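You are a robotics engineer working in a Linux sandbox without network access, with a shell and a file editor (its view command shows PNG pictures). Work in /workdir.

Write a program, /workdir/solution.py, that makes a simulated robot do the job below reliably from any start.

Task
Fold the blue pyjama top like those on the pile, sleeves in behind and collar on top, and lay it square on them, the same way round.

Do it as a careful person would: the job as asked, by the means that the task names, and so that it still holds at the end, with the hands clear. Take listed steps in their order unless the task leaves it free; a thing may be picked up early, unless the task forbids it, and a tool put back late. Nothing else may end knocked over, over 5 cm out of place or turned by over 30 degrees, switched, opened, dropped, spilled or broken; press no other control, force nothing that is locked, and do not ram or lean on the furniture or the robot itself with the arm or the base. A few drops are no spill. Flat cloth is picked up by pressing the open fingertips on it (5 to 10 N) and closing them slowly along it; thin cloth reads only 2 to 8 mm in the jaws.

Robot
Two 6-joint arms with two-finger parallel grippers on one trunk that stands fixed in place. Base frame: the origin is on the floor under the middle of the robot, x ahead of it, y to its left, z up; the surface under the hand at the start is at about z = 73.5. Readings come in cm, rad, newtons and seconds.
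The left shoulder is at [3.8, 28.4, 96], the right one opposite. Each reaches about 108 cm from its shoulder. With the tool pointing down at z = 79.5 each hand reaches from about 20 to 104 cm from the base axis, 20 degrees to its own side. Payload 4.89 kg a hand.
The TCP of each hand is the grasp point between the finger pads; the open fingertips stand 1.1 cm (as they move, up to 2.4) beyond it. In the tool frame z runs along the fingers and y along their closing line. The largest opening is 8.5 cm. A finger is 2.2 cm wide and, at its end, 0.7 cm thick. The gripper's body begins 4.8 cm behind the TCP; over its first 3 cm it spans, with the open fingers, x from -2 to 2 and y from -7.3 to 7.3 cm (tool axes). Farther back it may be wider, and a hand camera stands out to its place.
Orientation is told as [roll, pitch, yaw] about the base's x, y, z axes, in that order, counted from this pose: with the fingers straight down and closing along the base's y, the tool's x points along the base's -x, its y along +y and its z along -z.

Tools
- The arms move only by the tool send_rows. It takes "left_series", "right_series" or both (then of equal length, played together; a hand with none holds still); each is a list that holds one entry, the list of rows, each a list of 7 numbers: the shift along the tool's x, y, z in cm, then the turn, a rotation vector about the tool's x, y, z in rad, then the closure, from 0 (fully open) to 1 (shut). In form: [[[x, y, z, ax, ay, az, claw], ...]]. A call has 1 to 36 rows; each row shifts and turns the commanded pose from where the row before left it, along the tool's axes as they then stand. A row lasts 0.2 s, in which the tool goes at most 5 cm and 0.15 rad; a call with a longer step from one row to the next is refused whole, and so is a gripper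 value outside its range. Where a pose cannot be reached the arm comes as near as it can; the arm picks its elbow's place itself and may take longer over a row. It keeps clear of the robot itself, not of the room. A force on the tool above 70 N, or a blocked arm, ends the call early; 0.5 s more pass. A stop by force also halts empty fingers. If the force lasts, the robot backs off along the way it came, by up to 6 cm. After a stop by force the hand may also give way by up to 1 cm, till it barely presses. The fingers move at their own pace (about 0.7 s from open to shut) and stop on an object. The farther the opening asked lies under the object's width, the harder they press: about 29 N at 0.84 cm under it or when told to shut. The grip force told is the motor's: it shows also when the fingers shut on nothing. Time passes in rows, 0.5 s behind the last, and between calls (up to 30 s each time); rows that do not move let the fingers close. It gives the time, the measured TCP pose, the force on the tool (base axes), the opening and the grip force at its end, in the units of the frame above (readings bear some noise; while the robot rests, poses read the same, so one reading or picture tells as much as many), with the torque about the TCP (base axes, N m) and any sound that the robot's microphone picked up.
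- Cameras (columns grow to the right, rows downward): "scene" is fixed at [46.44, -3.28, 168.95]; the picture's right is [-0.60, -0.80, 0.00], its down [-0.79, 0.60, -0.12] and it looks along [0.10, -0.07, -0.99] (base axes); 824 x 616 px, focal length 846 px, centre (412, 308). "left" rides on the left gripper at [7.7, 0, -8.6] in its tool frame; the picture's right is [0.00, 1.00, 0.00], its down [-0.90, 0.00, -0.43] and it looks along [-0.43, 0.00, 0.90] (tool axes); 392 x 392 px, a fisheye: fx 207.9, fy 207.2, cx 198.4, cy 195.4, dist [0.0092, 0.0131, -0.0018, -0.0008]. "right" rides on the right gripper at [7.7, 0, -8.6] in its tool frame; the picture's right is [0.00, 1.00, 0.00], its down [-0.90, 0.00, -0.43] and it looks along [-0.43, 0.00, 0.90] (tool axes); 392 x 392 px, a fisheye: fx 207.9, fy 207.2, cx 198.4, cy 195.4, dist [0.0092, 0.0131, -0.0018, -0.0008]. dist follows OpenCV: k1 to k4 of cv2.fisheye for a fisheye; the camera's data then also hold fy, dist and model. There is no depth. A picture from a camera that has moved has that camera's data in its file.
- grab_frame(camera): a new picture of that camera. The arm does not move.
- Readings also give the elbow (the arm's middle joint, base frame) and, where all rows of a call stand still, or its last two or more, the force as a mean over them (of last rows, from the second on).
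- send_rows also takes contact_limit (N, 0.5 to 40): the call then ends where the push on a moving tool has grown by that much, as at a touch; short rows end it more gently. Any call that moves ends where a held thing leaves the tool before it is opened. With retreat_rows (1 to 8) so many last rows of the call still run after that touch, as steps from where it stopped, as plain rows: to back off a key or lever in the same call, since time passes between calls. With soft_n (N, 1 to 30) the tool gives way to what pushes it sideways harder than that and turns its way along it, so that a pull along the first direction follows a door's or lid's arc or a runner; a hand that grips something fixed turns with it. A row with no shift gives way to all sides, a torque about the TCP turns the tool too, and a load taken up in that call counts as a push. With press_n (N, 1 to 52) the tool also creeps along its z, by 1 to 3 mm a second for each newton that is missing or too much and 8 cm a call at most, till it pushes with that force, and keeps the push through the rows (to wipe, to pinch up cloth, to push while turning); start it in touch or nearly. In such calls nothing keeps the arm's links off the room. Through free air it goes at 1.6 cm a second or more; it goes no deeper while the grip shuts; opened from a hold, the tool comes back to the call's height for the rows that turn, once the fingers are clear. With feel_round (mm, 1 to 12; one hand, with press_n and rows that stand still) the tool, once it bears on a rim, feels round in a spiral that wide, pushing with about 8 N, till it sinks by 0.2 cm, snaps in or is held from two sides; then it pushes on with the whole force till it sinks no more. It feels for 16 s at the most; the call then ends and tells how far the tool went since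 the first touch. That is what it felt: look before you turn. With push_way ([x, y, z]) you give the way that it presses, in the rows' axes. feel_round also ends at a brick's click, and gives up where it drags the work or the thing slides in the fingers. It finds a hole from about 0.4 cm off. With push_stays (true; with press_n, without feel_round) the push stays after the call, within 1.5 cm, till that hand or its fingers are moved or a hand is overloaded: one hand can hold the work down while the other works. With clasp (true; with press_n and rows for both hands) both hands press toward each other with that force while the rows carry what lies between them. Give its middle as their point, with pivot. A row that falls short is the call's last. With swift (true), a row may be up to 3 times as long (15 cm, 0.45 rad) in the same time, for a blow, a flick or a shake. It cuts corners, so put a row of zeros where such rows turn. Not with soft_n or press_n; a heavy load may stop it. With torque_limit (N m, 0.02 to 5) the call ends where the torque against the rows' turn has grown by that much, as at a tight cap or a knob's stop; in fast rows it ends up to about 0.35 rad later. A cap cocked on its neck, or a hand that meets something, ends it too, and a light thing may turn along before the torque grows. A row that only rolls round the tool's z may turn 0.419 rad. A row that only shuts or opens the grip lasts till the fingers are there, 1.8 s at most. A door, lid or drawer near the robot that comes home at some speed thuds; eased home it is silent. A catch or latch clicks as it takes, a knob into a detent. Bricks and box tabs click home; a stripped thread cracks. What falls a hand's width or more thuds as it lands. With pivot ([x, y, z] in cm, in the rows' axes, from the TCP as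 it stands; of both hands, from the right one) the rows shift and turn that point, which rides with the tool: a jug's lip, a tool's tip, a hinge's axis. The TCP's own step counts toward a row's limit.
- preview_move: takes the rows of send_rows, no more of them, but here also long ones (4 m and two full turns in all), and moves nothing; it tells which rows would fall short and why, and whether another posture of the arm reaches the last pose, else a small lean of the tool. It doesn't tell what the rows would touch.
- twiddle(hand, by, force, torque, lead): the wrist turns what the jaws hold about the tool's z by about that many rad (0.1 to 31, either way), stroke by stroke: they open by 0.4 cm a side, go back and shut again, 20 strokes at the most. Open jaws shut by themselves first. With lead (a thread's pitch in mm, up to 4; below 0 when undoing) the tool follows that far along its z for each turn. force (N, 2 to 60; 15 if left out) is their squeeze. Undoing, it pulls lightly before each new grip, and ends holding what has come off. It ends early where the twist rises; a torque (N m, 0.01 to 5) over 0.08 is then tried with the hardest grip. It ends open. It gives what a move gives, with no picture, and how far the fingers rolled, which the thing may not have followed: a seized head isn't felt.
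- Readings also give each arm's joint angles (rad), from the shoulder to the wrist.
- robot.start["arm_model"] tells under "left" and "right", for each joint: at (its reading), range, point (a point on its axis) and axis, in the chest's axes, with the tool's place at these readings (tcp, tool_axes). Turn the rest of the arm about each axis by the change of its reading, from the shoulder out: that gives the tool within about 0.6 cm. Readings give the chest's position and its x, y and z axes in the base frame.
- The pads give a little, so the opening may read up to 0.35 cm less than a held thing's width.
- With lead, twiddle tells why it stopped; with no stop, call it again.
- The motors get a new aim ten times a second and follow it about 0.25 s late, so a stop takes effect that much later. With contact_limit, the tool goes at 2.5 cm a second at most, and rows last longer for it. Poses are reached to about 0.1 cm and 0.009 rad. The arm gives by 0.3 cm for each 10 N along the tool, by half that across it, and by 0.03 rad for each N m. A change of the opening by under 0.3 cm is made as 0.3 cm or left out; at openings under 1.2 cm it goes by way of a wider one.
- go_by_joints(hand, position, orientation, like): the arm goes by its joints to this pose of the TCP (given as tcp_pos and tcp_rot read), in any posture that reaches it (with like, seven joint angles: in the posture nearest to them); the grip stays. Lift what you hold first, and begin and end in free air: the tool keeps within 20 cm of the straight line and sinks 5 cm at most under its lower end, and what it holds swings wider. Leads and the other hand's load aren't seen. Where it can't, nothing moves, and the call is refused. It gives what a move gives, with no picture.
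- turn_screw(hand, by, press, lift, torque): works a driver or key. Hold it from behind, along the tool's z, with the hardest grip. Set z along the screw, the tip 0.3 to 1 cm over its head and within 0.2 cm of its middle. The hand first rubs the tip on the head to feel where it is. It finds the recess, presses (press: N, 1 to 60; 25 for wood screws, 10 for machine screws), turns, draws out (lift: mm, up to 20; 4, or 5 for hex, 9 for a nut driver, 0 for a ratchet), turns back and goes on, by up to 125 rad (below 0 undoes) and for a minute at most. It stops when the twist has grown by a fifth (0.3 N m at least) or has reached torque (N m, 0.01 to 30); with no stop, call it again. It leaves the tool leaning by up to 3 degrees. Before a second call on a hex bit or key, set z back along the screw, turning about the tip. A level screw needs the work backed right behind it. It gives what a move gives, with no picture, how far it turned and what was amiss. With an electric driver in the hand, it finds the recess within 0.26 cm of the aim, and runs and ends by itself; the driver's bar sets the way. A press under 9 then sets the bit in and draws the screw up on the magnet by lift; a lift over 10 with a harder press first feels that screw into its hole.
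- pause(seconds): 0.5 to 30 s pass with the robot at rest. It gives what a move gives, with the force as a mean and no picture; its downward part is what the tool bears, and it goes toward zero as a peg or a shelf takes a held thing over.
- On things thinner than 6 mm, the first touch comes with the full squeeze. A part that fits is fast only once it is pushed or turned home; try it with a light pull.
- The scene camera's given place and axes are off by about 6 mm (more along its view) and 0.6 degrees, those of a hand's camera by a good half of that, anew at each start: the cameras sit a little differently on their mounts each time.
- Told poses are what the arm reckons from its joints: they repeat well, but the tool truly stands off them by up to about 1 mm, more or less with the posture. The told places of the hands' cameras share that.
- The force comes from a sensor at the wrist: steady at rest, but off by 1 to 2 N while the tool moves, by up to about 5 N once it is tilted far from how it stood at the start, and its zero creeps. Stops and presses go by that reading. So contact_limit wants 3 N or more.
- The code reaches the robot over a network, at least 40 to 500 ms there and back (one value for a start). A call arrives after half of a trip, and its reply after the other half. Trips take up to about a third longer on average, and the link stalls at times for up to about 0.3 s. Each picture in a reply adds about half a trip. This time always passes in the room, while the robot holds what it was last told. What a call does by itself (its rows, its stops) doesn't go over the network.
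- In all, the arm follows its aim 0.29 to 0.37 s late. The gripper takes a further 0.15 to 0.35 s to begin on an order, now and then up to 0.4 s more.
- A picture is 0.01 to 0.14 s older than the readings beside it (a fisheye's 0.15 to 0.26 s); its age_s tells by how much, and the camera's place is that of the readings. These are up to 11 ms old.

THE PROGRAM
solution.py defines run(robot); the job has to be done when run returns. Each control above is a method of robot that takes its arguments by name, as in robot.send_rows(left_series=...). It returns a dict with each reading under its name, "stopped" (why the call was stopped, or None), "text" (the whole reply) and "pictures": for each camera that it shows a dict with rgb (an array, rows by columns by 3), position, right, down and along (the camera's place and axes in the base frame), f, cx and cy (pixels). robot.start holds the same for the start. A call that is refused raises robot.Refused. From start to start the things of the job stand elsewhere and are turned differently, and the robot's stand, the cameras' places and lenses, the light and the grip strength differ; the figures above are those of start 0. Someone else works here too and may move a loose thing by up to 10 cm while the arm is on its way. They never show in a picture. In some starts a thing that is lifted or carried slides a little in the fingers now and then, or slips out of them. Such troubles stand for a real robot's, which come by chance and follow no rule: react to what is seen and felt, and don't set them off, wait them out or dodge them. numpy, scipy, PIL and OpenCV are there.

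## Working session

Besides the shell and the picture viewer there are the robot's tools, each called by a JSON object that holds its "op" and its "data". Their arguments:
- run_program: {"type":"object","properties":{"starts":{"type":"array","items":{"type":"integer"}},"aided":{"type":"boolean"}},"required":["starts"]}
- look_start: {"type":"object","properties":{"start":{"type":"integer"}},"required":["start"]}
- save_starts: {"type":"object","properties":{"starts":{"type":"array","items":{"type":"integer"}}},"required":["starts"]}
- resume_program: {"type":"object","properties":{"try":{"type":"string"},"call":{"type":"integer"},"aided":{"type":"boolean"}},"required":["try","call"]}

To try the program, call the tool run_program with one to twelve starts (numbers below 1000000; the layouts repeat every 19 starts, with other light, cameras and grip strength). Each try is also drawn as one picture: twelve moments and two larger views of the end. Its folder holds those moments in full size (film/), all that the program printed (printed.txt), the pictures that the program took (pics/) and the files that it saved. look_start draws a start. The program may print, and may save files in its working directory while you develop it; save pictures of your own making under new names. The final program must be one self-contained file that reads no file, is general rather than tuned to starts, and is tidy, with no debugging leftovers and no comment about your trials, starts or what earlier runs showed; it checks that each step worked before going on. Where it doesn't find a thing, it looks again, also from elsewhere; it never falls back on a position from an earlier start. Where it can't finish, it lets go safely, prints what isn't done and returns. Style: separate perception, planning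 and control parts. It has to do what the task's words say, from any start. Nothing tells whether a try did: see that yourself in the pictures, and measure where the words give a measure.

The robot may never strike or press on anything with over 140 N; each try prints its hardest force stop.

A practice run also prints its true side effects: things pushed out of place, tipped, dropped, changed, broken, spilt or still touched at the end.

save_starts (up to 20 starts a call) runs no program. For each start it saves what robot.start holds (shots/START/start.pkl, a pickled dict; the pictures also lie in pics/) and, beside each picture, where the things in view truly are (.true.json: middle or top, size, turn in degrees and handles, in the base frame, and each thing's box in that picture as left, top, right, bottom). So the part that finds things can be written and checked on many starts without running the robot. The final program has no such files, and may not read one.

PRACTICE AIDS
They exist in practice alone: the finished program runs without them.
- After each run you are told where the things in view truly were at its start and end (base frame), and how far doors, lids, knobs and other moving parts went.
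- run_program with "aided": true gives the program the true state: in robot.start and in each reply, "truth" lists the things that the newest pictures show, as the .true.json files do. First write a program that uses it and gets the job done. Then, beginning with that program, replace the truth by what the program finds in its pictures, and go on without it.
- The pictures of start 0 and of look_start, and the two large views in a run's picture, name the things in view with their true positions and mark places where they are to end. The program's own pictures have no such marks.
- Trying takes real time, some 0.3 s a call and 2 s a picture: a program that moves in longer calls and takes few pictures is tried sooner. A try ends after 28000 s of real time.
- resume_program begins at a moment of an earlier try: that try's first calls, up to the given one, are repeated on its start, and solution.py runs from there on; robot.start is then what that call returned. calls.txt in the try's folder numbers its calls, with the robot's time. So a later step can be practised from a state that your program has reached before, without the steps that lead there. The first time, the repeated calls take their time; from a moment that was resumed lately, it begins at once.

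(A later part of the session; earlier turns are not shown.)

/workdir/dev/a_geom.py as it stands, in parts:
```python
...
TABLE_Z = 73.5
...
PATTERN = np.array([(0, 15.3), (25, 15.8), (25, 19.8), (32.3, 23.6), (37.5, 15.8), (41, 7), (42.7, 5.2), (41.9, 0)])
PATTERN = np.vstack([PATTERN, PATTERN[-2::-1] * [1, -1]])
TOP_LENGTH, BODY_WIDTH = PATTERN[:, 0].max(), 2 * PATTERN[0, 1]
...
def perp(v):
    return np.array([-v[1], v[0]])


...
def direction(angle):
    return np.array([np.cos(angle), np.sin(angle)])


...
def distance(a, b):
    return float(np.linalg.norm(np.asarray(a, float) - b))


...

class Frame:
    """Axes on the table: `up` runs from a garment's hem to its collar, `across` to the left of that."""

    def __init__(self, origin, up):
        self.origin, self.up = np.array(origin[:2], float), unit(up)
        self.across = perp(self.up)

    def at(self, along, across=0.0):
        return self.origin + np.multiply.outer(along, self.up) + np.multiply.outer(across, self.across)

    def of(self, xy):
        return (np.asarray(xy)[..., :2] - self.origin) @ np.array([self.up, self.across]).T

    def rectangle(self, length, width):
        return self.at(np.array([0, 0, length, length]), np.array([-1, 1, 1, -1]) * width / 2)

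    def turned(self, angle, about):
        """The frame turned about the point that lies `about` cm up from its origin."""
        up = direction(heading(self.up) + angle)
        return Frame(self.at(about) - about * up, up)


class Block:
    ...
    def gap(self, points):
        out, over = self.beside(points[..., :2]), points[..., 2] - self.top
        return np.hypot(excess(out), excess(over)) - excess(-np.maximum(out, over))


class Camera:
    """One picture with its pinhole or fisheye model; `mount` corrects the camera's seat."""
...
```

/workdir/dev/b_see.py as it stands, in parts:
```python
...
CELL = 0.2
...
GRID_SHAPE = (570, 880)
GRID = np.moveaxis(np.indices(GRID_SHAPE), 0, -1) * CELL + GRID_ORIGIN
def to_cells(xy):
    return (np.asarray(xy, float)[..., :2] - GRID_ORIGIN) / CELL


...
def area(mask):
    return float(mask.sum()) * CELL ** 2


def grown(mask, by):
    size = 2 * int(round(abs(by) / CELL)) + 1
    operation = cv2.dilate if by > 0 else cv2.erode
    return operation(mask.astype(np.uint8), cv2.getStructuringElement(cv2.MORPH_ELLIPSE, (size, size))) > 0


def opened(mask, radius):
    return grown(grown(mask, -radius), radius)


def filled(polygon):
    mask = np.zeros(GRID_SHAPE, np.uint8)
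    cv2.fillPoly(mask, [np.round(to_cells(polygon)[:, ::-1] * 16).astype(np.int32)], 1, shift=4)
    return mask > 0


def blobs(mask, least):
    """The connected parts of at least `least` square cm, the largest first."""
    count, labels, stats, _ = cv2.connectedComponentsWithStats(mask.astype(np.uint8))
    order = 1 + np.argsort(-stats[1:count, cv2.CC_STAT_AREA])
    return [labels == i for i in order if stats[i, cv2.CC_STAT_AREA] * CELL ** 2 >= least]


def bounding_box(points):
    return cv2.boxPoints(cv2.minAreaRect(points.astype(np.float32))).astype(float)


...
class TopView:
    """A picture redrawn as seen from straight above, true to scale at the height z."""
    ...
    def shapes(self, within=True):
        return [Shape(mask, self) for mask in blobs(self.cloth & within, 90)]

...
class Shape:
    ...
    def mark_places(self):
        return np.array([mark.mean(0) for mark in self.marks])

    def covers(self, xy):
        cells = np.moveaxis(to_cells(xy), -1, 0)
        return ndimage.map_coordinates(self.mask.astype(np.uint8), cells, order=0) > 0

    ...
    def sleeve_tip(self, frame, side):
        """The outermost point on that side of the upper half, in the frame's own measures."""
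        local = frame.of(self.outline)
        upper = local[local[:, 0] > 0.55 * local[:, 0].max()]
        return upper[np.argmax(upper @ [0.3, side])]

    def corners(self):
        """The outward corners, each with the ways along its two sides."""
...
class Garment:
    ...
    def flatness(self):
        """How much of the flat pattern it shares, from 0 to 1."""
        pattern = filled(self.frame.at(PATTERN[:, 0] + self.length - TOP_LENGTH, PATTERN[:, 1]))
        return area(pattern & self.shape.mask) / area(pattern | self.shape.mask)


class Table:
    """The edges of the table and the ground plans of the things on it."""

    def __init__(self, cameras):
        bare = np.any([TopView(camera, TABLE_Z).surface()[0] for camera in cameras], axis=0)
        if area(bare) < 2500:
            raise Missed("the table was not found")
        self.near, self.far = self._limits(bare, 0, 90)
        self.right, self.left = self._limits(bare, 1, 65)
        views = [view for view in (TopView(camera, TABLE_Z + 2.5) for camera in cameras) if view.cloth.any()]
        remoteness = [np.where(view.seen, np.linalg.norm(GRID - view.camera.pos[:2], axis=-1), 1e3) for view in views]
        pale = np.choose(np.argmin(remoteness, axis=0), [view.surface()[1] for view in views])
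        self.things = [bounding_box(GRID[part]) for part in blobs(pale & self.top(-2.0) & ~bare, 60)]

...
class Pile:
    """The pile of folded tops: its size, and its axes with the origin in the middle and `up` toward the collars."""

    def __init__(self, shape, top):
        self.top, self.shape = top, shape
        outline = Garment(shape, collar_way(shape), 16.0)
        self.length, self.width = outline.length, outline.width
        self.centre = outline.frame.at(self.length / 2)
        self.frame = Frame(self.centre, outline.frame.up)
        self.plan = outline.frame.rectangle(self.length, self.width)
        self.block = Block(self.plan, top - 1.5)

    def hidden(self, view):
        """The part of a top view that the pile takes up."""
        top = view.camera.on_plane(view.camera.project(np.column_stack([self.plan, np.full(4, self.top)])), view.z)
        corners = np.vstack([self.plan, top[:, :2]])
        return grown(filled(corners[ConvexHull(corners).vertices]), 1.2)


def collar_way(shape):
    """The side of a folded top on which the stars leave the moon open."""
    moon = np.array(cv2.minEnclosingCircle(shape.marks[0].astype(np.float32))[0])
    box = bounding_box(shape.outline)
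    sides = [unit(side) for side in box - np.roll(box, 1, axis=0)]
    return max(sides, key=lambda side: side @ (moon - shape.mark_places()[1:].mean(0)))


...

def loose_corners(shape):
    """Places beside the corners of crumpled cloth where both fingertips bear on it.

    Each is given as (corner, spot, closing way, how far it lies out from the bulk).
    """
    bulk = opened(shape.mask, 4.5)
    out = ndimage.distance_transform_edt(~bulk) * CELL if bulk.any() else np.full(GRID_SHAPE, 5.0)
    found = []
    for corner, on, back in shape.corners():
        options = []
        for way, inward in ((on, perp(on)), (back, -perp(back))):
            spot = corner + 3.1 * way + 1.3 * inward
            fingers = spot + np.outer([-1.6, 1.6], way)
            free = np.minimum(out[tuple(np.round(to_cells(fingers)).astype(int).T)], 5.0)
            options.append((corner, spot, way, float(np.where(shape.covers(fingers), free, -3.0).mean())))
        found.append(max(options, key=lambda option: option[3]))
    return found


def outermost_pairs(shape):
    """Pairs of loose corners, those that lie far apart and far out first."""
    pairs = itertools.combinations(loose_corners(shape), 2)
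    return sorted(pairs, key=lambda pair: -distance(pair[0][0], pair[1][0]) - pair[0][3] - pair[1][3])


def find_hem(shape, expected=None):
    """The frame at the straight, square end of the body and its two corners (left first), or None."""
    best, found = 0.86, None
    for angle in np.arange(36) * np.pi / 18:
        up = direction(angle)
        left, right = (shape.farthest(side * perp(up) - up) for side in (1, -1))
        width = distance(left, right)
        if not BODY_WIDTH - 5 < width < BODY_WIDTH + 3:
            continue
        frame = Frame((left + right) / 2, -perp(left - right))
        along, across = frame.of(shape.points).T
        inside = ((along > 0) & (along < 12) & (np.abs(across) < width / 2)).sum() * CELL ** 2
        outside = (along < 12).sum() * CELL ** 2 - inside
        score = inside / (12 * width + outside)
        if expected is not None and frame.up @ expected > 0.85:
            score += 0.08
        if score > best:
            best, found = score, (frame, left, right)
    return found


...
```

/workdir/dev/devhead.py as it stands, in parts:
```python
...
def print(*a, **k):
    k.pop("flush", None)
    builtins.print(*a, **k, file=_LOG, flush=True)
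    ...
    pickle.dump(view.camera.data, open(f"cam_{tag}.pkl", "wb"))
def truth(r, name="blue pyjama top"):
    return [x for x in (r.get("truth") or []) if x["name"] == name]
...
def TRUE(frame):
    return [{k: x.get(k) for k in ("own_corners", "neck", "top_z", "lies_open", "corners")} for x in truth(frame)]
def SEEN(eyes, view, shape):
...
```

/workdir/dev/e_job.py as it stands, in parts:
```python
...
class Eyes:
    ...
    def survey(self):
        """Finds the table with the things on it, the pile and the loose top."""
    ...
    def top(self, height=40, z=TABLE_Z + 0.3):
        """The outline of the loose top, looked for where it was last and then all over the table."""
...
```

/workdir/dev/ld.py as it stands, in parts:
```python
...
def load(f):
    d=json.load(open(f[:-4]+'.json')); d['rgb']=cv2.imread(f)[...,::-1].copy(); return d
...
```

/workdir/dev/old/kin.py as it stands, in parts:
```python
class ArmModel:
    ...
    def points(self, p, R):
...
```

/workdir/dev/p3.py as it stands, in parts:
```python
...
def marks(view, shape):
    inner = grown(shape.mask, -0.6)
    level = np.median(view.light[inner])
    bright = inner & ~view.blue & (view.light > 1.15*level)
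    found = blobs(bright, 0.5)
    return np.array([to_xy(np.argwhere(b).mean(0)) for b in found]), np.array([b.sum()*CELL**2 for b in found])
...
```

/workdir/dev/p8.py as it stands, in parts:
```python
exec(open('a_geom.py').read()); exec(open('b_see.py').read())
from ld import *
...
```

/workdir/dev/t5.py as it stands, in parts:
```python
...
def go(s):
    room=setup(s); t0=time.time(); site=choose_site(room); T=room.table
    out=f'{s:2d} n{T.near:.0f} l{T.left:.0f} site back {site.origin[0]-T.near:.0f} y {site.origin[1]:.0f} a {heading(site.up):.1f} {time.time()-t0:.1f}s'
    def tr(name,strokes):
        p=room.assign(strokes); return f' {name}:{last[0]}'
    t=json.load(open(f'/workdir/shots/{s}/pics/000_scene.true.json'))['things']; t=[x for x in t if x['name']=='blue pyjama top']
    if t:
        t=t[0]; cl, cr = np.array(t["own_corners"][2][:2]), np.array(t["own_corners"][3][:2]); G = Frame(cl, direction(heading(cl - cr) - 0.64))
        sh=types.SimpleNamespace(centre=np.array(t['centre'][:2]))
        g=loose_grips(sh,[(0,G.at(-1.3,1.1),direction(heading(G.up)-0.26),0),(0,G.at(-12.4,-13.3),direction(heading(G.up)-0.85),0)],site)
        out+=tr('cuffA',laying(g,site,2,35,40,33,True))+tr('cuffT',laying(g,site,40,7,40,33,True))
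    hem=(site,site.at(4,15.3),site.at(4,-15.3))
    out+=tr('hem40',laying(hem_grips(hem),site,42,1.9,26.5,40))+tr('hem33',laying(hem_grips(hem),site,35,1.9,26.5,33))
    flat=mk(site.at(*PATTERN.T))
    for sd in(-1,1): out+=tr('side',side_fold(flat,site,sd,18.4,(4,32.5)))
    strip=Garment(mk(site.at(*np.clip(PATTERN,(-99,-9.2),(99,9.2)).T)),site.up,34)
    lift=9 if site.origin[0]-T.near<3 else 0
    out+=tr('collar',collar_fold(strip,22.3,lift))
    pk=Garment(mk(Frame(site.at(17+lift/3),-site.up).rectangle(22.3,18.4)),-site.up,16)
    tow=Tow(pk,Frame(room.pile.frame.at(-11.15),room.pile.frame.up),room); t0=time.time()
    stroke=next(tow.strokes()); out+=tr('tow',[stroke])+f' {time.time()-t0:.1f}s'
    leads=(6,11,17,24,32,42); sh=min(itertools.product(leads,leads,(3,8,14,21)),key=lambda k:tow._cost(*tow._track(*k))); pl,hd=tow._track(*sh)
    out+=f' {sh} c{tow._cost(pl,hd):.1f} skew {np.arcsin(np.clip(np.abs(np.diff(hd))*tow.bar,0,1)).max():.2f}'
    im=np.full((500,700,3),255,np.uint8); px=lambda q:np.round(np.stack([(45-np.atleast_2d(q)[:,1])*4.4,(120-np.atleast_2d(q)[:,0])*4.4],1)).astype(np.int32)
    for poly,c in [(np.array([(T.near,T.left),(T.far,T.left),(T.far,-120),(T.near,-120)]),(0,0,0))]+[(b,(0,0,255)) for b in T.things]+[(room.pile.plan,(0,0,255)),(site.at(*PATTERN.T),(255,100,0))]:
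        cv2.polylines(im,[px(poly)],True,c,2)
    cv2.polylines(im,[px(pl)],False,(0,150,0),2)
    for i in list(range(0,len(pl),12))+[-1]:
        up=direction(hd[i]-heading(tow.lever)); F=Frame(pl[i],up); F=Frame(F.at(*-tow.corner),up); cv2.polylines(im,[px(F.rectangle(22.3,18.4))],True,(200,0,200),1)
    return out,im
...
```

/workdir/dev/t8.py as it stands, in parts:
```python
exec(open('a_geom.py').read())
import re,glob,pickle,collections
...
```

View /workdir/v/a.jpg

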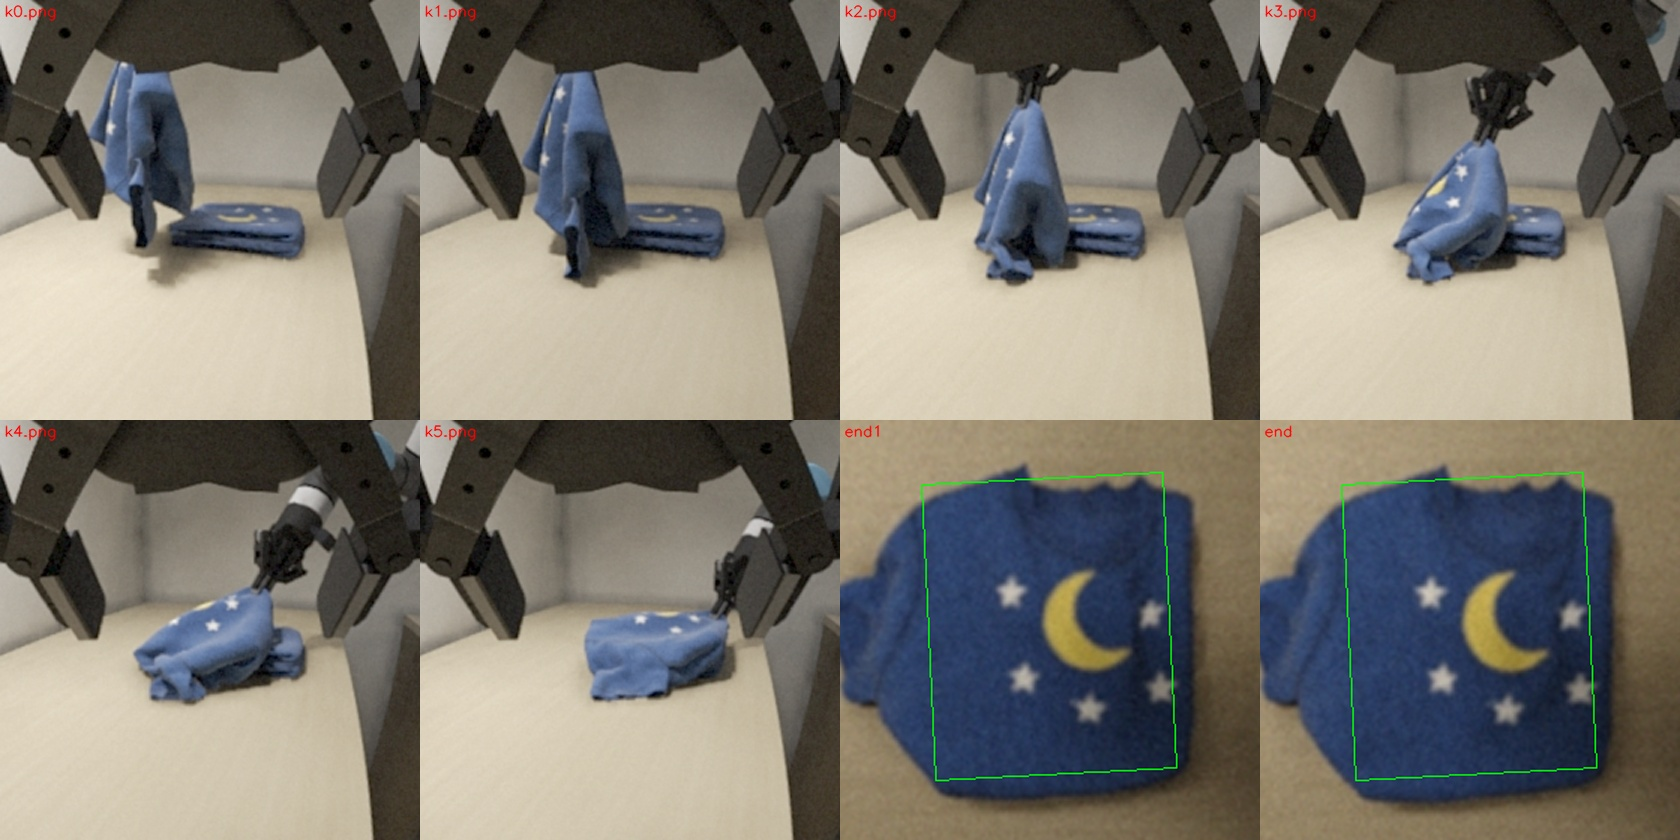

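```bash
cd /workdir/dev
mkdir -p old/v2; cp a_geom.py b_see.py c_plan.py d_ctl.py e_job.py devhead.py old/v2/
python3 - <<'EOF'
import re
def sub(path, old, new):
    s=open(path).read(); assert s.count(old)==1,(path,old,s.count(old)); open(path,'w').write(s.replace(old,new))
def between(path, a, b, new):
    s=open(path).read(); i=s.index(a); j=s.index(b,i) if b else len(s); open(path,'w').write(s[:i]+new+s[j:])
# ---------------- geometry
sub('a_geom.py','''class Frame:
    """Axes''','''def hull(points):
    return points[ConvexHull(points).vertices]


class Frame:
    """Axes''')
# ---------------- perception
sub('b_see.py','self.things = [bounding_box(GRID[part]) for part in blobs(pale & self.top(-2.0) & ~bare, 60)]',
 'self.things = [hull(GRID[part]) for part in blobs(pale & self.top(-2.0) & ~bare, 60)]')
sub('b_see.py','''        corners = np.vstack([self.plan, top[:, :2]])
        return grown(filled(corners[ConvexHull(corners).vertices]), 1.2)''','''        return grown(filled(hull(np.vstack([self.plan, top[:, :2]]))), 1.2)''')
sub('b_see.py','''        self.length, self.width = outline.length, outline.width
        self.centre = outline.frame.at(self.length / 2)
        self.frame = Frame(self.centre, outline.frame.up)
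        self.plan = outline.frame.rectangle(self.length, self.width)
''','''        self.length, self.width = outline.length + 2 * self.ROUNDING, outline.width + 2 * self.ROUNDING
        self.centre = outline.frame.at(outline.length / 2 + 0.3)
        self.frame = Frame(self.centre, outline.frame.up)
        self.plan = Frame(self.frame.at(-self.length / 2), self.frame.up).rectangle(self.length, self.width)
''')
sub('b_see.py','''`up` toward the collars."""

''','''`up` toward the collars."""

    ROUNDING = 0.75     # the rounded, shaded rim that does not show from above

''')
sub('b_see.py','''    def covers(self, xy):''','''    def print_area(self):
        return sum(len(mark) for mark in self.marks) * CELL ** 2

    def covers(self, xy):''')
sub('b_see.py','''def collar_way(shape):''','''class Packet(Garment):
    """The folded top, with the places of its print by which it can be found again on the pile."""

    def __init__(self, shape, up):
        super().__init__(shape, up, 16.0)
        self.marks = self.frame.of(shape.mark_places()) if shape.marks else np.zeros((0, 2))

    def faults(self, pile):
        """What keeps it from being a neat match of those on the pile."""
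        if len(self.marks) < 5 or self.shape.print_area() < 0.8 * pile.shape.print_area():
            return ["its front is not all on top"]
        along, across = self.frame.of(self.shape.outline).T
        checks = {"it is not as long as the others": abs(self.length - pile.length - 0.3) > 2.0,
                  "it is not as wide as the others": abs(self.width - pile.width) > 2.1,
                  "something sticks out": max(np.abs(across).max() - self.width / 2, -along.min()) > 1.5,
                  "its collar is not in the middle": abs(self.marks[1:, 1].mean()) > 2.0}
        return [fault for fault, found in checks.items() if found]

    def found_in(self, shape, near):
        """Its frame now, from the whole print in that shape whose moon lies nearest to `near`, or None."""
        places = shape.mark_places()
        moons = [place for place, mark in zip(places, shape.marks) if len(mark) > 0.6 * len(self.shape.marks[0])]
        stars = self.marks[1:] - self.marks[0]
        for moon in sorted(moons, key=lambda place: distance(place, near)):
            gaps = [np.linalg.norm(Frame(moon, direction(angle)).at(*stars.T)[:, None] - places, axis=-1)
                    for angle in np.arange(72) * np.pi / 36]
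            best = min(gaps, key=lambda gap: np.minimum(gap.min(1), 2.5).sum())
            matched = best.min(1) < 1.8
            if matched.sum() >= 4:
                own = np.vstack([self.marks[0], self.marks[1:][matched]])
                seen = np.vstack([moon, places[best.argmin(1)][matched]])
                turn = np.angle(np.vdot((own - own.mean(0)) @ (1, 1j), (seen - seen.mean(0)) @ (1, 1j)))
                return Frame(Frame(seen.mean(0), direction(turn)).at(*-own.mean(0)), direction(turn))
        return None

    def miss(self, frame, goal):
        """How far its farthest corner lies from where it should."""
        return float(np.linalg.norm(frame.rectangle(self.length, self.width)
                                    - goal.rectangle(self.length, self.width), axis=1).max())


def collar_way(shape):''')
between('b_see.py','def loose_corners(shape):','def find_hem','''def loose_corners(shape):
    """Places beside the corners of crumpled cloth where both fingertips bear on it.

    Each is given as (corner, spot, closing way, worth). Cuffs and hem corners lie far out and carry no print.
    """
    bulk = opened(shape.mask, 4.5)
    out = ndimage.distance_transform_edt(~bulk) * CELL if bulk.any() else np.full(GRID_SHAPE, 5.0)
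    found = []
    for corner, on, back in shape.corners():
        options = []
        for way, inward in ((on, perp(on)), (back, -perp(back))):
            spot = corner + 3.1 * way + 1.3 * inward
            fingers = spot + np.outer([-1.6, 1.6], way)
            free = np.minimum(out[tuple(np.round(to_cells(fingers)).astype(int).T)], 5.0)
            printed = any(np.linalg.norm(mark - spot, axis=1).min() < 4.0 for mark in shape.marks)
            options.append((corner, spot, way, float(np.where(shape.covers(fingers), free, -3.0).mean()) - 8.0 * printed))
        found.append(max(options, key=lambda option: option[3]))
    return found


def outermost_pairs(shape, last_held):
    """Pairs of loose corners, those that lie far apart and far out first, but not the pair last held."""
    def worth(pair):
        again = all(any(distance(corner[0], place) < 8.0 for corner in pair) for place in last_held)
        return distance(pair[0][0], pair[1][0]) + pair[0][3] + pair[1][3] - 40.0 * (again and len(last_held) == 2)

    pairs = itertools.combinations(loose_corners(shape), 2)
    return sorted((pair for pair in pairs if distance(pair[0][1], pair[1][1]) > 12.0), key=worth, reverse=True)


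''')
sub('b_see.py','''        return area(pattern & self.shape.mask) / area(pattern | self.shape.mask)
''','''        return area(pattern & self.shape.mask) / area(pattern | self.shape.mask)

    def face_up(self):
        return len(self.shape.marks) >= (4 if self.length > 0.85 * TOP_LENGTH else 6)

    def sleeves_out(self):
        return all(side * self.shape.sleeve_tip(self.frame, side)[1] > PATTERN[:, 1].max() - 2.0 for side in (1, -1))
''')
EOF
cat > t9.py <<'EOF'
exec(open('a_geom.py').read()); exec(open('b_see.py').read())
from ld import *
import pickle,re
np.set_printoptions(precision=1,suppress=True,linewidth=200)
def report(name,cam,cl,cr,c):
    v=TopView(Camera(cam),TABLE_Z+0.3); sh=min(v.shapes(),key=lambda s:distance(s.centre,c))
    prs=outermost_pairs(sh,[])
    good=lambda p:min(max(distance(p[0][1],a),distance(p[1][1],b)) for a,b in((cl,cr),(cr,cl)))<7.5
    w=lambda p:distance(p[0][0],p[1][0])+p[0][3]+p[1][3]
    print(name,'marks',len(sh.marks),'top good',good(prs[0]),'%.1f'%w(prs[0]),'best bad %.1f'%next(w(p) for p in prs if not good(p)),[ '%.1f'%min(distance(q[1],cl),distance(q[1],cr)) for q in prs[0]])
for s in range(19):
    t=[x for x in json.load(open(f'/workdir/shots/{s}/pics/000_scene.true.json'))['things'] if x['name']=='blue pyjama top']
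    if not t: continue
    t=t[0]; cl,cr=np.array(t['own_corners'][2][:2]),np.array(t['own_corners'][3][:2]); c=np.array(t['centre'][:2])
    sv=survey(s)
    for k in('H','H2'):
        if k in sv:
            try: report(f'{s} {k}',sv[k],cl,cr,c)
            except Exception as e: print(s,k,'ERR',repr(e))
    for f in glob.glob(f'/workdir/runs/014_start{s}/cam_1.pkl'): report(f'{s} 014',pickle.load(open(f,'rb')),cl,cr,c)
EOF
python3 t9.py
```

```text
0 H marks 2 top good True 23.5 best bad 15.1 ['2.2', '2.8']
0 H2 marks 2 top good True 23.8 best bad 15.1 ['1.9', '3.1']
0 014 marks 2 top good True 23.5 best bad 14.7 ['1.9', '3.1']
1 H marks 1 top good True 25.5 best bad 17.7 ['1.5', '3.6']
1 H2 marks 2 top good True 23.6 best bad 14.7 ['1.9', '3.2']
1 014 marks 1 top good True 25.1 best bad 17.2 ['1.9', '3.2']
2 H marks 1 top good True 25.3 best bad 22.6 ['1.7', '3.3']
2 H2 marks 1 top good True 25.3 best bad 17.0 ['1.7', '3.3']
2 014 marks 1 top good True 25.5 best bad 17.7 ['1.6', '3.3']
3 H marks 2 top good True 23.5 best bad 20.9 ['3.1', '1.7']
3 H2 marks 2 top good True 23.6 best bad 15.2 ['3.4', '1.6']
4 H marks 1 top good True 25.1 best bad 15.7 ['2.9', '2.1']
4 H2 marks 1 top good True 25.9 best bad 16.7 ['1.3', '3.6']
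4 014 marks 2 top good True 23.6 best bad 15.4 ['2.0', '3.6']
5 H marks 1 top good True 25.4 best bad 16.0 ['1.8', '3.4']
5 H2 marks 1 top good True 25.1 best bad 16.8 ['1.7', '3.5']
5 014 marks 1 top good True 25.3 best bad 16.0 ['1.6', '3.5']
6 H marks 1 top good True 25.7 best bad 17.5 ['1.7', '3.0']
6 H2 marks 1 top good True 25.2 best bad 22.6 ['1.8', '3.1']
6 014 marks 1 top good True 25.2 best bad 22.6 ['1.8', '3.1']
7 014 marks 1 top good True 25.2 best bad 16.8 ['1.9', '3.1']
8 H marks 2 top good True 23.8 best bad 14.8 ['1.8', '3.2']
8 H2 marks 2 top good True 23.7 best bad 14.6 ['1.6', '3.4']
9 H marks 0 top good True 25.4 best bad 18.8 ['1.7', '3.4']
9 H2 marks 2 top good True 23.3 best bad 14.7 ['1.6', '3.3']
10 H marks 2 top good True 24.0 best bad 14.8 ['2.4', '2.6']
10 H2 marks 1 top good True 24.8 best bad 16.6 ['1.5', '3.6']
10 014 marks 1 top good True 25.0 best bad 16.8 ['1.4', '3.6']
11 H marks 2 top good True 23.2 best bad 13.5 ['1.1', '3.8']
11 H2 marks 2 top good True 23.5 best bad 14.8 ['2.3', '2.7']
11 014 marks 2 top good True 23.6 best bad 14.8 ['2.3', '2.6']
12 H marks 2 top good True 23.2 best bad 20.7 ['2.1', '3.1']
12 H2 marks 2 top good True 23.5 best bad 20.9 ['2.0', '3.0']
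13 H marks 2 top good True 23.7 best bad 21.2 ['1.9', '3.1']
13 H2 marks 1 top good True 25.7 best bad 16.4 ['2.1', '2.7']
13 014 marks 2 top good True 24.0 best bad 14.5 ['2.1', '2.7']
14 H marks 2 top good True 23.2 best bad 13.6 ['3.4', '1.9']
14 H2 marks 2 top good True 23.5 best bad 20.8 ['3.0', '1.8']
15 014 marks 2 top good True 23.7 best bad 15.3 ['1.5', '3.5']
16 H marks 1 top good True 25.6 best bad 16.8 ['1.5', '3.4']
16 H2 marks 2 top good True 23.5 best bad 14.3 ['1.7', '3.4']
```

```bash
cd /workdir/dev; ls -la; wc -l a_geom.py b_see.py c_plan.py d_ctl.py e_job.py devhead.py tail.py; cat mk.sh; cat a_geom.py; cat devhead.py
```

```text
total 220
drwxr-xr-x 3 agent agent  4096 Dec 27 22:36 .
drwxr-xr-x 9 agent agent  4096 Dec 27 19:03 ..
-rw-r--r-- 1 agent agent 10620 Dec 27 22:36 a_geom.py
-rw-r--r-- 1 agent agent 17530 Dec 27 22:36 b_see.py
-rw-r--r-- 1 agent agent 18089 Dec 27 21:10 c_plan.py
-rw-r--r-- 1 agent agent  9016 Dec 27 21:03 d_ctl.py
-rw-r--r-- 1 agent agent  2742 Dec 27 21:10 devhead.py
-rw-r--r-- 1 agent agent 11102 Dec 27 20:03 e8.py
-rw-r--r-- 1 agent agent 11633 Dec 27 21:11 e_job.py
-rw-r--r-- 1 agent agent  1192 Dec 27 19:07 fake.py
-rw-r--r-- 1 agent agent   373 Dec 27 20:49 ld.py
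-rwxr-xr-x 1 agent agent   119 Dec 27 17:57 mk.sh
drwxr-xr-x 4 agent agent  4096 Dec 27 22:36 old
-rw-r--r-- 1 agent agent  1080 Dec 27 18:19 ortho.py
-rw-r--r-- 1 agent agent   823 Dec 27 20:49 p1.py
-rw-r--r-- 1 agent agent  1988 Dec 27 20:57 p2.py
-rw-r--r-- 1 agent agent  1861 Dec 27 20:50 p3.py
-rw-r--r-- 1 agent agent   496 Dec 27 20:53 p4.py
-rw-r--r-- 1 agent agent  1495 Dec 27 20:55 p5.py
-rw-r--r-- 1 agent agent   789 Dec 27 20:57 p6.py
-rw-r--r-- 1 agent agent  1237 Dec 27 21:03 p7.py
-rw-r--r-- 1 agent agent   599 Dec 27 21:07 p8.py
-rw-r--r-- 1 agent agent   486 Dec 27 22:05 pk.py
-rw-r--r-- 1 agent agent   774 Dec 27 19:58 rows.py
-rw-r--r-- 1 agent agent  1192 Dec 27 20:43 s1.py
-rw-r--r-- 1 agent agent  1062 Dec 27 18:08 sheet.py
-rw-r--r-- 1 agent agent   657 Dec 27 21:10 smoke.py
-rw-r--r-- 1 agent agent   851 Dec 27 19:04 t2.py
-rw-r--r-- 1 agent agent  1225 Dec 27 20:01 t3.py
-rw-r--r-- 1 agent agent   375 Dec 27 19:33 t4.py
-rw-r--r-- 1 agent agent  3953 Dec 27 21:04 t5.py
-rw-r--r-- 1 agent agent   704 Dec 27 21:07 t6.py
-rw-r--r-- 1 agent agent  1042 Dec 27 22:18 t7.py
-rw-r--r-- 1 agent agent  2129 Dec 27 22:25 t8.py
-rw-r--r-- 1 agent agent  1241 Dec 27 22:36 t9.py
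-rw-r--r-- 1 agent agent  1548 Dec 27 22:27 tail.py
-rw-r--r-- 1 agent agent  2500 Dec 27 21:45 x_5.py
-rw-r--r-- 1 agent agent  1057 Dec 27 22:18 x_prev.py
-rw-r--r-- 1 agent agent  2006 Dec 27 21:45 x_tow.py
  252 a_geom.py
  357 b_see.py
  317 c_plan.py
  169 d_ctl.py
  229 e_job.py
   44 devhead.py
   22 tail.py
 1390 total
#!/bin/bash
cd /workdir/dev; cat "$@" > /workdir/solution.py; python3 -m py_compile /workdir/solution.py && echo built
"""Folds a pyjama top like those on its pile and lays it on them.

Lengths are in cm and angles in rad, in the robot's base frame.
"""
import itertools

import cv2
import numpy as np
from scipy import ndimage, optimize
from scipy.spatial import ConvexHull
from scipy.spatial.transform import Rotation

HANDS = ("left", "right")
TABLE_Z = 73.5
TIP = 2.4                   # how far the shut fingertips stand beyond the TCP
JAW = 8.5                   # largest opening
TOUCH_Z = TABLE_Z + TIP     # height of the TCP with the shut fingertips on the table
UPRIGHT = np.zeros(2)       # no lean of the wrist

# Half the outline of the top as it lies flat: (from the hem toward the collar, from the middle line).
PATTERN = np.array([(0, 15.3), (25, 15.8), (25, 19.8), (32.3, 23.6), (37.5, 15.8), (41, 7), (42.7, 5.2), (41.9, 0)])
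PATTERN = np.vstack([PATTERN, PATTERN[-2::-1] * [1, -1]])
TOP_LENGTH, BODY_WIDTH = PATTERN[:, 0].max(), 2 * PATTERN[0, 1]


class Trouble(Exception):
    """A step did not work out."""


class Missed(Trouble):
    """The cloth was not taken up, so the step can be tried again."""


class Spoilt(Trouble):
    """The cloth slipped or came to lie badly, so it has to be spread anew."""


# --------------------------------------------------------------------------- geometry

def unit(v):
    return np.asarray(v, float) / max(np.linalg.norm(v), 1e-9)


def perp(v):
    return np.array([-v[1], v[0]])


def heading(v):
    return float(np.arctan2(v[1], v[0]))


def direction(angle):
    return np.array([np.cos(angle), np.sin(angle)])


def wrap(angle):
    return (angle + np.pi) % (2 * np.pi) - np.pi


def distance(a, b):
    return float(np.linalg.norm(np.asarray(a, float) - b))


def excess(value):
    return np.maximum(value, 0.0)


def rim(polygon, pieces=6):
    """Points along the sides of a polygon."""
    share = np.arange(pieces)[:, None, None] / pieces
    return (polygon * (1 - share) + np.roll(polygon, 1, axis=0) * share).reshape(-1, 2)


def pose(xy, z, yaw=0.0, lean=UPRIGHT, gap=0.0):
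    """A hand's pose: place, yaw, the way and angle that its wrist leans, and its opening."""
    return np.array([xy[0], xy[1], z, yaw, lean[0], lean[1], gap], float)


PARKED = {"left": pose((38.0, 40.0), TABLE_Z + 40, gap=JAW), "right": pose((38.0, -40.0), TABLE_Z + 40, gap=JAW)}


def changed(p, xy=None, z=None, yaw=None, lean=None, gap=None):
    q = np.array(p, float)
    for where, value in ((slice(0, 2), xy), (2, z), (3, yaw), (slice(4, 6), lean), (6, gap)):
        if value is not None:
            q[where] = value
    return q


def tool_axes(poses):
    """The tool's axes as matrix columns, for one pose or for rows of poses."""
    p = np.asarray(poses, float)
    zero = np.zeros_like(p[..., 0])
    lean = Rotation.from_rotvec(np.stack([-p[..., 5], p[..., 4], zero], -1))
    spin = Rotation.from_rotvec(np.stack([zero, zero, p[..., 3]], -1))
    return (lean * spin).as_matrix() * [-1.0, 1.0, -1.0]


def densify(paths, step=4.8, turn=0.14):
    """Cuts the hands' equally long lists of poses into short steps, without the first poses."""
    rows = {hand: [] for hand in paths}
    for i in range(1, len(next(iter(paths.values())))):
        count = 1
        for path in paths.values():
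            d = path[i] - path[i - 1]
            swing = np.hypot(d[3], np.hypot(d[4], d[5])) * 1.04
            count = max(count, int(np.ceil(np.linalg.norm(d[:3]) / step)), int(np.ceil(swing / turn)))
        for hand, path in paths.items():
            rows[hand] += [path[i - 1] + (path[i] - path[i - 1]) * (k + 1) / count for k in range(count)]
    return {hand: np.array(r) for hand, r in rows.items()}


def hull(points):
    return points[ConvexHull(points).vertices]


class Frame:
    """Axes on the table: `up` runs from a garment's hem to its collar, `across` to the left of that."""

    def __init__(self, origin, up):
        self.origin, self.up = np.array(origin[:2], float), unit(up)
        self.across = perp(self.up)

    def at(self, along, across=0.0):
        return self.origin + np.multiply.outer(along, self.up) + np.multiply.outer(across, self.across)

    def of(self, xy):
        return (np.asarray(xy)[..., :2] - self.origin) @ np.array([self.up, self.across]).T

    def rectangle(self, length, width):
        return self.at(np.array([0, 0, length, length]), np.array([-1, 1, 1, -1]) * width / 2)

    def turned(self, angle, about):
        """The frame turned about the point that lies `about` cm up from its origin."""
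        up = direction(heading(self.up) + angle)
        return Frame(self.at(about) - about * up, up)


class Block:
    """An upright obstacle on a convex ground plan."""

    def __init__(self, polygon, top):
        self.sides, self.top = ConvexHull(polygon).equations, top

    def beside(self, xy):
        return (xy @ self.sides[:, :2].T + self.sides[:, 2]).max(-1)

    def gap(self, points):
        out, over = self.beside(points[..., :2]), points[..., 2] - self.top
        return np.hypot(excess(out), excess(over)) - excess(-np.maximum(out, over))


class Camera:
    """One picture with its pinhole or fisheye model; `mount` corrects the camera's seat."""

    def __init__(self, data, mount=None):
        self.data = data
        self.rgb = np.asarray(data["rgb"])
        self.pos = np.array(data["position"], float)
        self.axes = np.array([data["right"], data["down"], data["along"]], float).T
        if mount is not None:
            self.pos = self.pos + self.axes @ mount[:3]
            self.axes = self.axes @ Rotation.from_rotvec(mount[3:]).as_matrix()
        self.focal = np.array([data["f"], data.get("fy", data["f"])], float)
        self.centre = np.array([data["cx"], data["cy"]], float) - 0.5
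        self.dist = np.array(data["dist"], float) if data.get("model") == "fisheye" else None

    def _bend(self, angle):
        a2, k = np.minimum(angle, 1.5) ** 2, self.dist
        return 1 + a2 * (k[0] + a2 * (k[1] + a2 * (k[2] + a2 * k[3])))

    def project(self, points):
        q = (np.asarray(points, float) - self.pos) @ self.axes
        if self.dist is None:
            return q[..., :2] / np.maximum(q[..., 2:], 1e-3) * self.focal + self.centre
        radius = np.maximum(np.hypot(q[..., 0], q[..., 1]), 1e-9)
        angle = np.arctan2(radius, q[..., 2])
        return q[..., :2] * (angle * self._bend(angle) / radius)[..., None] * self.focal + self.centre

    def on_plane(self, pixels, z):
        m = (np.asarray(pixels, float) - self.centre) / self.focal
        if self.dist is None:
            ray = np.concatenate([m, np.ones_like(m[..., :1])], -1)
        else:
            bent = angle = np.maximum(np.linalg.norm(m, axis=-1), 1e-9)
            for _ in range(8):
                angle = bent / self._bend(angle)
            ray = np.concatenate([m * (np.sin(angle) / bent)[..., None], np.cos(angle)[..., None]], -1)
        ray = ray @ self.axes.T
        return self.pos + ray * ((z - self.pos[2]) / ray[..., 2])[..., None]


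class ArmModel:
    """Where an arm's links lie for given poses of its hand, with the elbow up."""

    RADII = np.array([6.5, 7.5, 4.8, 4.3, 4.3, 4.3, 2.4, 1.4, 2.6])
    FINGERS = 7

    def __init__(self, start, hand):
        model = start["arm_model"][hand]
        origin = np.array(start["chest position"], float)
        joints, axes = np.array(model["point"], float) + origin, np.array(model["axis"], float)
        side = axes[1]
        self.base = joints[0]
        self.upper, self.fore = (np.linalg.norm(v - (v @ side) * side)
                                 for v in (joints[3] - joints[0], joints[4] - joints[3]))
        self.offsets = [(joints[i] - joints[0]) @ side for i in (1, 3, 5)]
        self.link = abs((joints[6] - joints[5]) @ axes[5])
        self.tool = abs((np.array(model["tcp"]) + origin - joints[5]) @ axes[6])

    def links(self, poses):
        """Returns the room left in the joints (cm, below 0 if none) and both ends of each link."""
        poses = np.atleast_2d(poses)
        tcp, axes = poses[:, :3], tool_axes(poses)
        x, y, z = axes[..., 0], axes[..., 1], axes[..., 2]
        wrist = tcp - self.tool * z
        v = wrist - self.base
        azimuth = np.arctan2(v[:, 1], v[:, 0]) - np.arcsin(np.clip(self.offsets[2] / np.hypot(v[:, 0], v[:, 1]), -1, 1))
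        out = np.stack([np.cos(azimuth), np.sin(azimuth), 0 * azimuth], -1)
        side = np.stack([-out[:, 1], out[:, 0], out[:, 2]], -1)
        fifth = np.cross(z, side)
        fifth /= np.linalg.norm(fifth, axis=1, keepdims=True)
        knuckle = wrist - self.link * fifth
        ahead, above = ((knuckle - self.base) * out).sum(1), knuckle[:, 2] - self.base[2]
        span = np.hypot(ahead, above)
        rise = np.arctan2(above, ahead) + np.arccos(
            np.clip((span ** 2 + self.upper ** 2 - self.fore ** 2) / (2 * span * self.upper), -1, 1))
        elbow = self.base + self.upper * (np.cos(rise)[:, None] * out + np.sin(rise)[:, None] * [0, 0, 1.0])
        spin = np.arctan2((np.cross(x, fifth) * -z).sum(1), -(x * fifth).sum(1))
        spin = poses[:, 3] - azimuth + wrap(spin - poses[:, 3] + azimuth)
        room = np.min([self.upper + self.fore - 1.2 - span, ahead - 14, np.hypot(v[:, 0], v[:, 1]) - 28.5,
                       25 * (2.85 - np.abs(spin)), 30 * (0.9 - np.abs((z * side).sum(1)))], axis=0)
        inward = side * np.sign(self.offsets[2])
        fore_end = knuckle + side * (self.offsets[1] - self.offsets[2])
        inner, outer = elbow + side * self.offsets[0], elbow + side * self.offsets[1]
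        body, tips = (2.3 + poses[:, 6:] / 4) * y, excess(poses[:, 6:] / 2 - 0.3) * y
        ends = [(self.base + side * self.offsets[0], inner), (inner + 2 * inward, outer), (outer, fore_end),
                (fore_end - 2 * inward, knuckle), (knuckle - 2.5 * fifth, wrist), (wrist - 2.5 * z, tcp - 9 * z),
                (tcp - 6 * z - body, tcp - 6 * z + body), (tcp + z - tips - 0.01 * x, tcp + z + tips),
                (tcp - 10 * z, tcp - 8.8 * z + 8 * x)]
        return room, np.stack([e[0] for e in ends], 1), np.stack([e[1] for e in ends], 1)


def link_gap(one, two):
    """The least distance between two arms' links, for each pair of poses."""
    points = one[1][:, :, None] + (one[2] - one[1])[:, :, None] * np.linspace(0, 1, 9)[:, None]
    along = (two[2] - two[1])[:, None, None]
    v = points[:, :, :, None] - two[1][:, None, None]
    share = np.clip((v * along).sum(-1) / (along * along).sum(-1), 0, 1)
    gaps = np.linalg.norm(v - share[..., None] * along, axis=-1).min(2)
    return (gaps - ArmModel.RADII[:, None] - ArmModel.RADII).min((1, 2))


import os, builtins, time, pickle
_LOG = open("log.txt", "a")
_T0 = time.time()
def print(*a, **k):
    k.pop("flush", None)
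    builtins.print(*a, **k, file=_LOG, flush=True)
START = int(os.getcwd().split("start")[-1].split("_")[0]) if "start" in os.getcwd() else -1
np.set_printoptions(precision=2, suppress=True, linewidth=200)
def LOG(arms, rows, arrived, options):
    L = arms.reading
    print("  mv t=%.1f w=%.0f n=%d" % (L["time"], time.time() - _T0, len(next(iter(rows.values())))), options or "",
          *[f"| {h[0]} {arms.measured(h)[:6]} g{L[h+'_finger_gap']} F{L[h+'_force']}" for h in rows],
          "" if arrived or options else "SHORT " + str([l for l in L["text"].split("\n") if "short" in l or "stopped" in l]))
def SAVE(tag, view, centre, marks=(), half=32):
    c = np.round(to_cells(centre)).astype(int); n = int(half / CELL)
    im = np.pad(view.image, ((n, n), (n, n), (0, 0)))[c[0]:c[0] + 2 * n, c[1]:c[1] + 2 * n]
    im = np.clip(cv2.resize(np.ascontiguousarray(im[::-1, ::-1, ::-1]), None, fx=2, fy=2, interpolation=cv2.INTER_CUBIC), 0, 255).astype(np.uint8)
    for m in marks:
        m = np.atleast_2d(m)
        q = np.round((2 * n - 1 - (to_cells(m) - c + n))[:, ::-1] * 2).astype(np.int32)
        if len(q) == 1: cv2.circle(im, tuple(map(int, q[0])), 4, (0, 0, 255), 1)
        else: cv2.polylines(im, [q], len(q) > 2, (0, 255, 0), 1)
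    cv2.imwrite(f"o_{tag}.png", im)
    pickle.dump(view.camera.data, open(f"cam_{tag}.pkl", "wb"))
def truth(r, name="blue pyjama top"):
    return [x for x in (r.get("truth") or []) if x["name"] == name]
_N = [0]
def TRUE(frame):
    return [{k: x.get(k) for k in ("own_corners", "neck", "top_z", "lies_open", "corners")} for x in truth(frame)]
def SEEN(eyes, view, shape):
    _N[0] += 1; eyes.dev = (str(_N[0]), view, shape.centre)
    print("VIEW", _N[0], "area %.0f" % shape.area, shape.centre, TRUE(eyes.arms.last_frame))
    SAVE(*eyes.dev)
def MARK(eyes, plan):
    SAVE(*eyes.dev, [g.spot + np.outer([-0.5, 0.5], g.closing) * g.opening for g, _ in plan.values()] + [p[-1][:2] for _, p in plan.values()])
def FINAL(job, tag="end"):
    P = job.room.pile
    view = job.eyes.look(P.centre, 32, P.top + 1.0)
    SAVE(tag, view, P.centre, [P.plan])
    sh = min(view.shapes(), key=lambda s: distance(s.centre, P.centre)); loc = P.frame.of(sh.points)
    print("END", loc.min(0), loc.max(0), "marks", P.frame.of(sh.mark_places()).mean(0) if sh.marks else None, TRUE(job.arms.last_frame), [(x["centre"], x.get("yaw")) for x in truth(job.arms.last_frame, "folded pyjama top")])
    pickle.dump(job.arms.last_frame.get("truth"), open("end_truth.pkl", "wb"))
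    pickle.dump((job.arms.mount, P.centre, P.frame.up, P.length, P.width, P.top), open("pile.pkl", "wb"))
```

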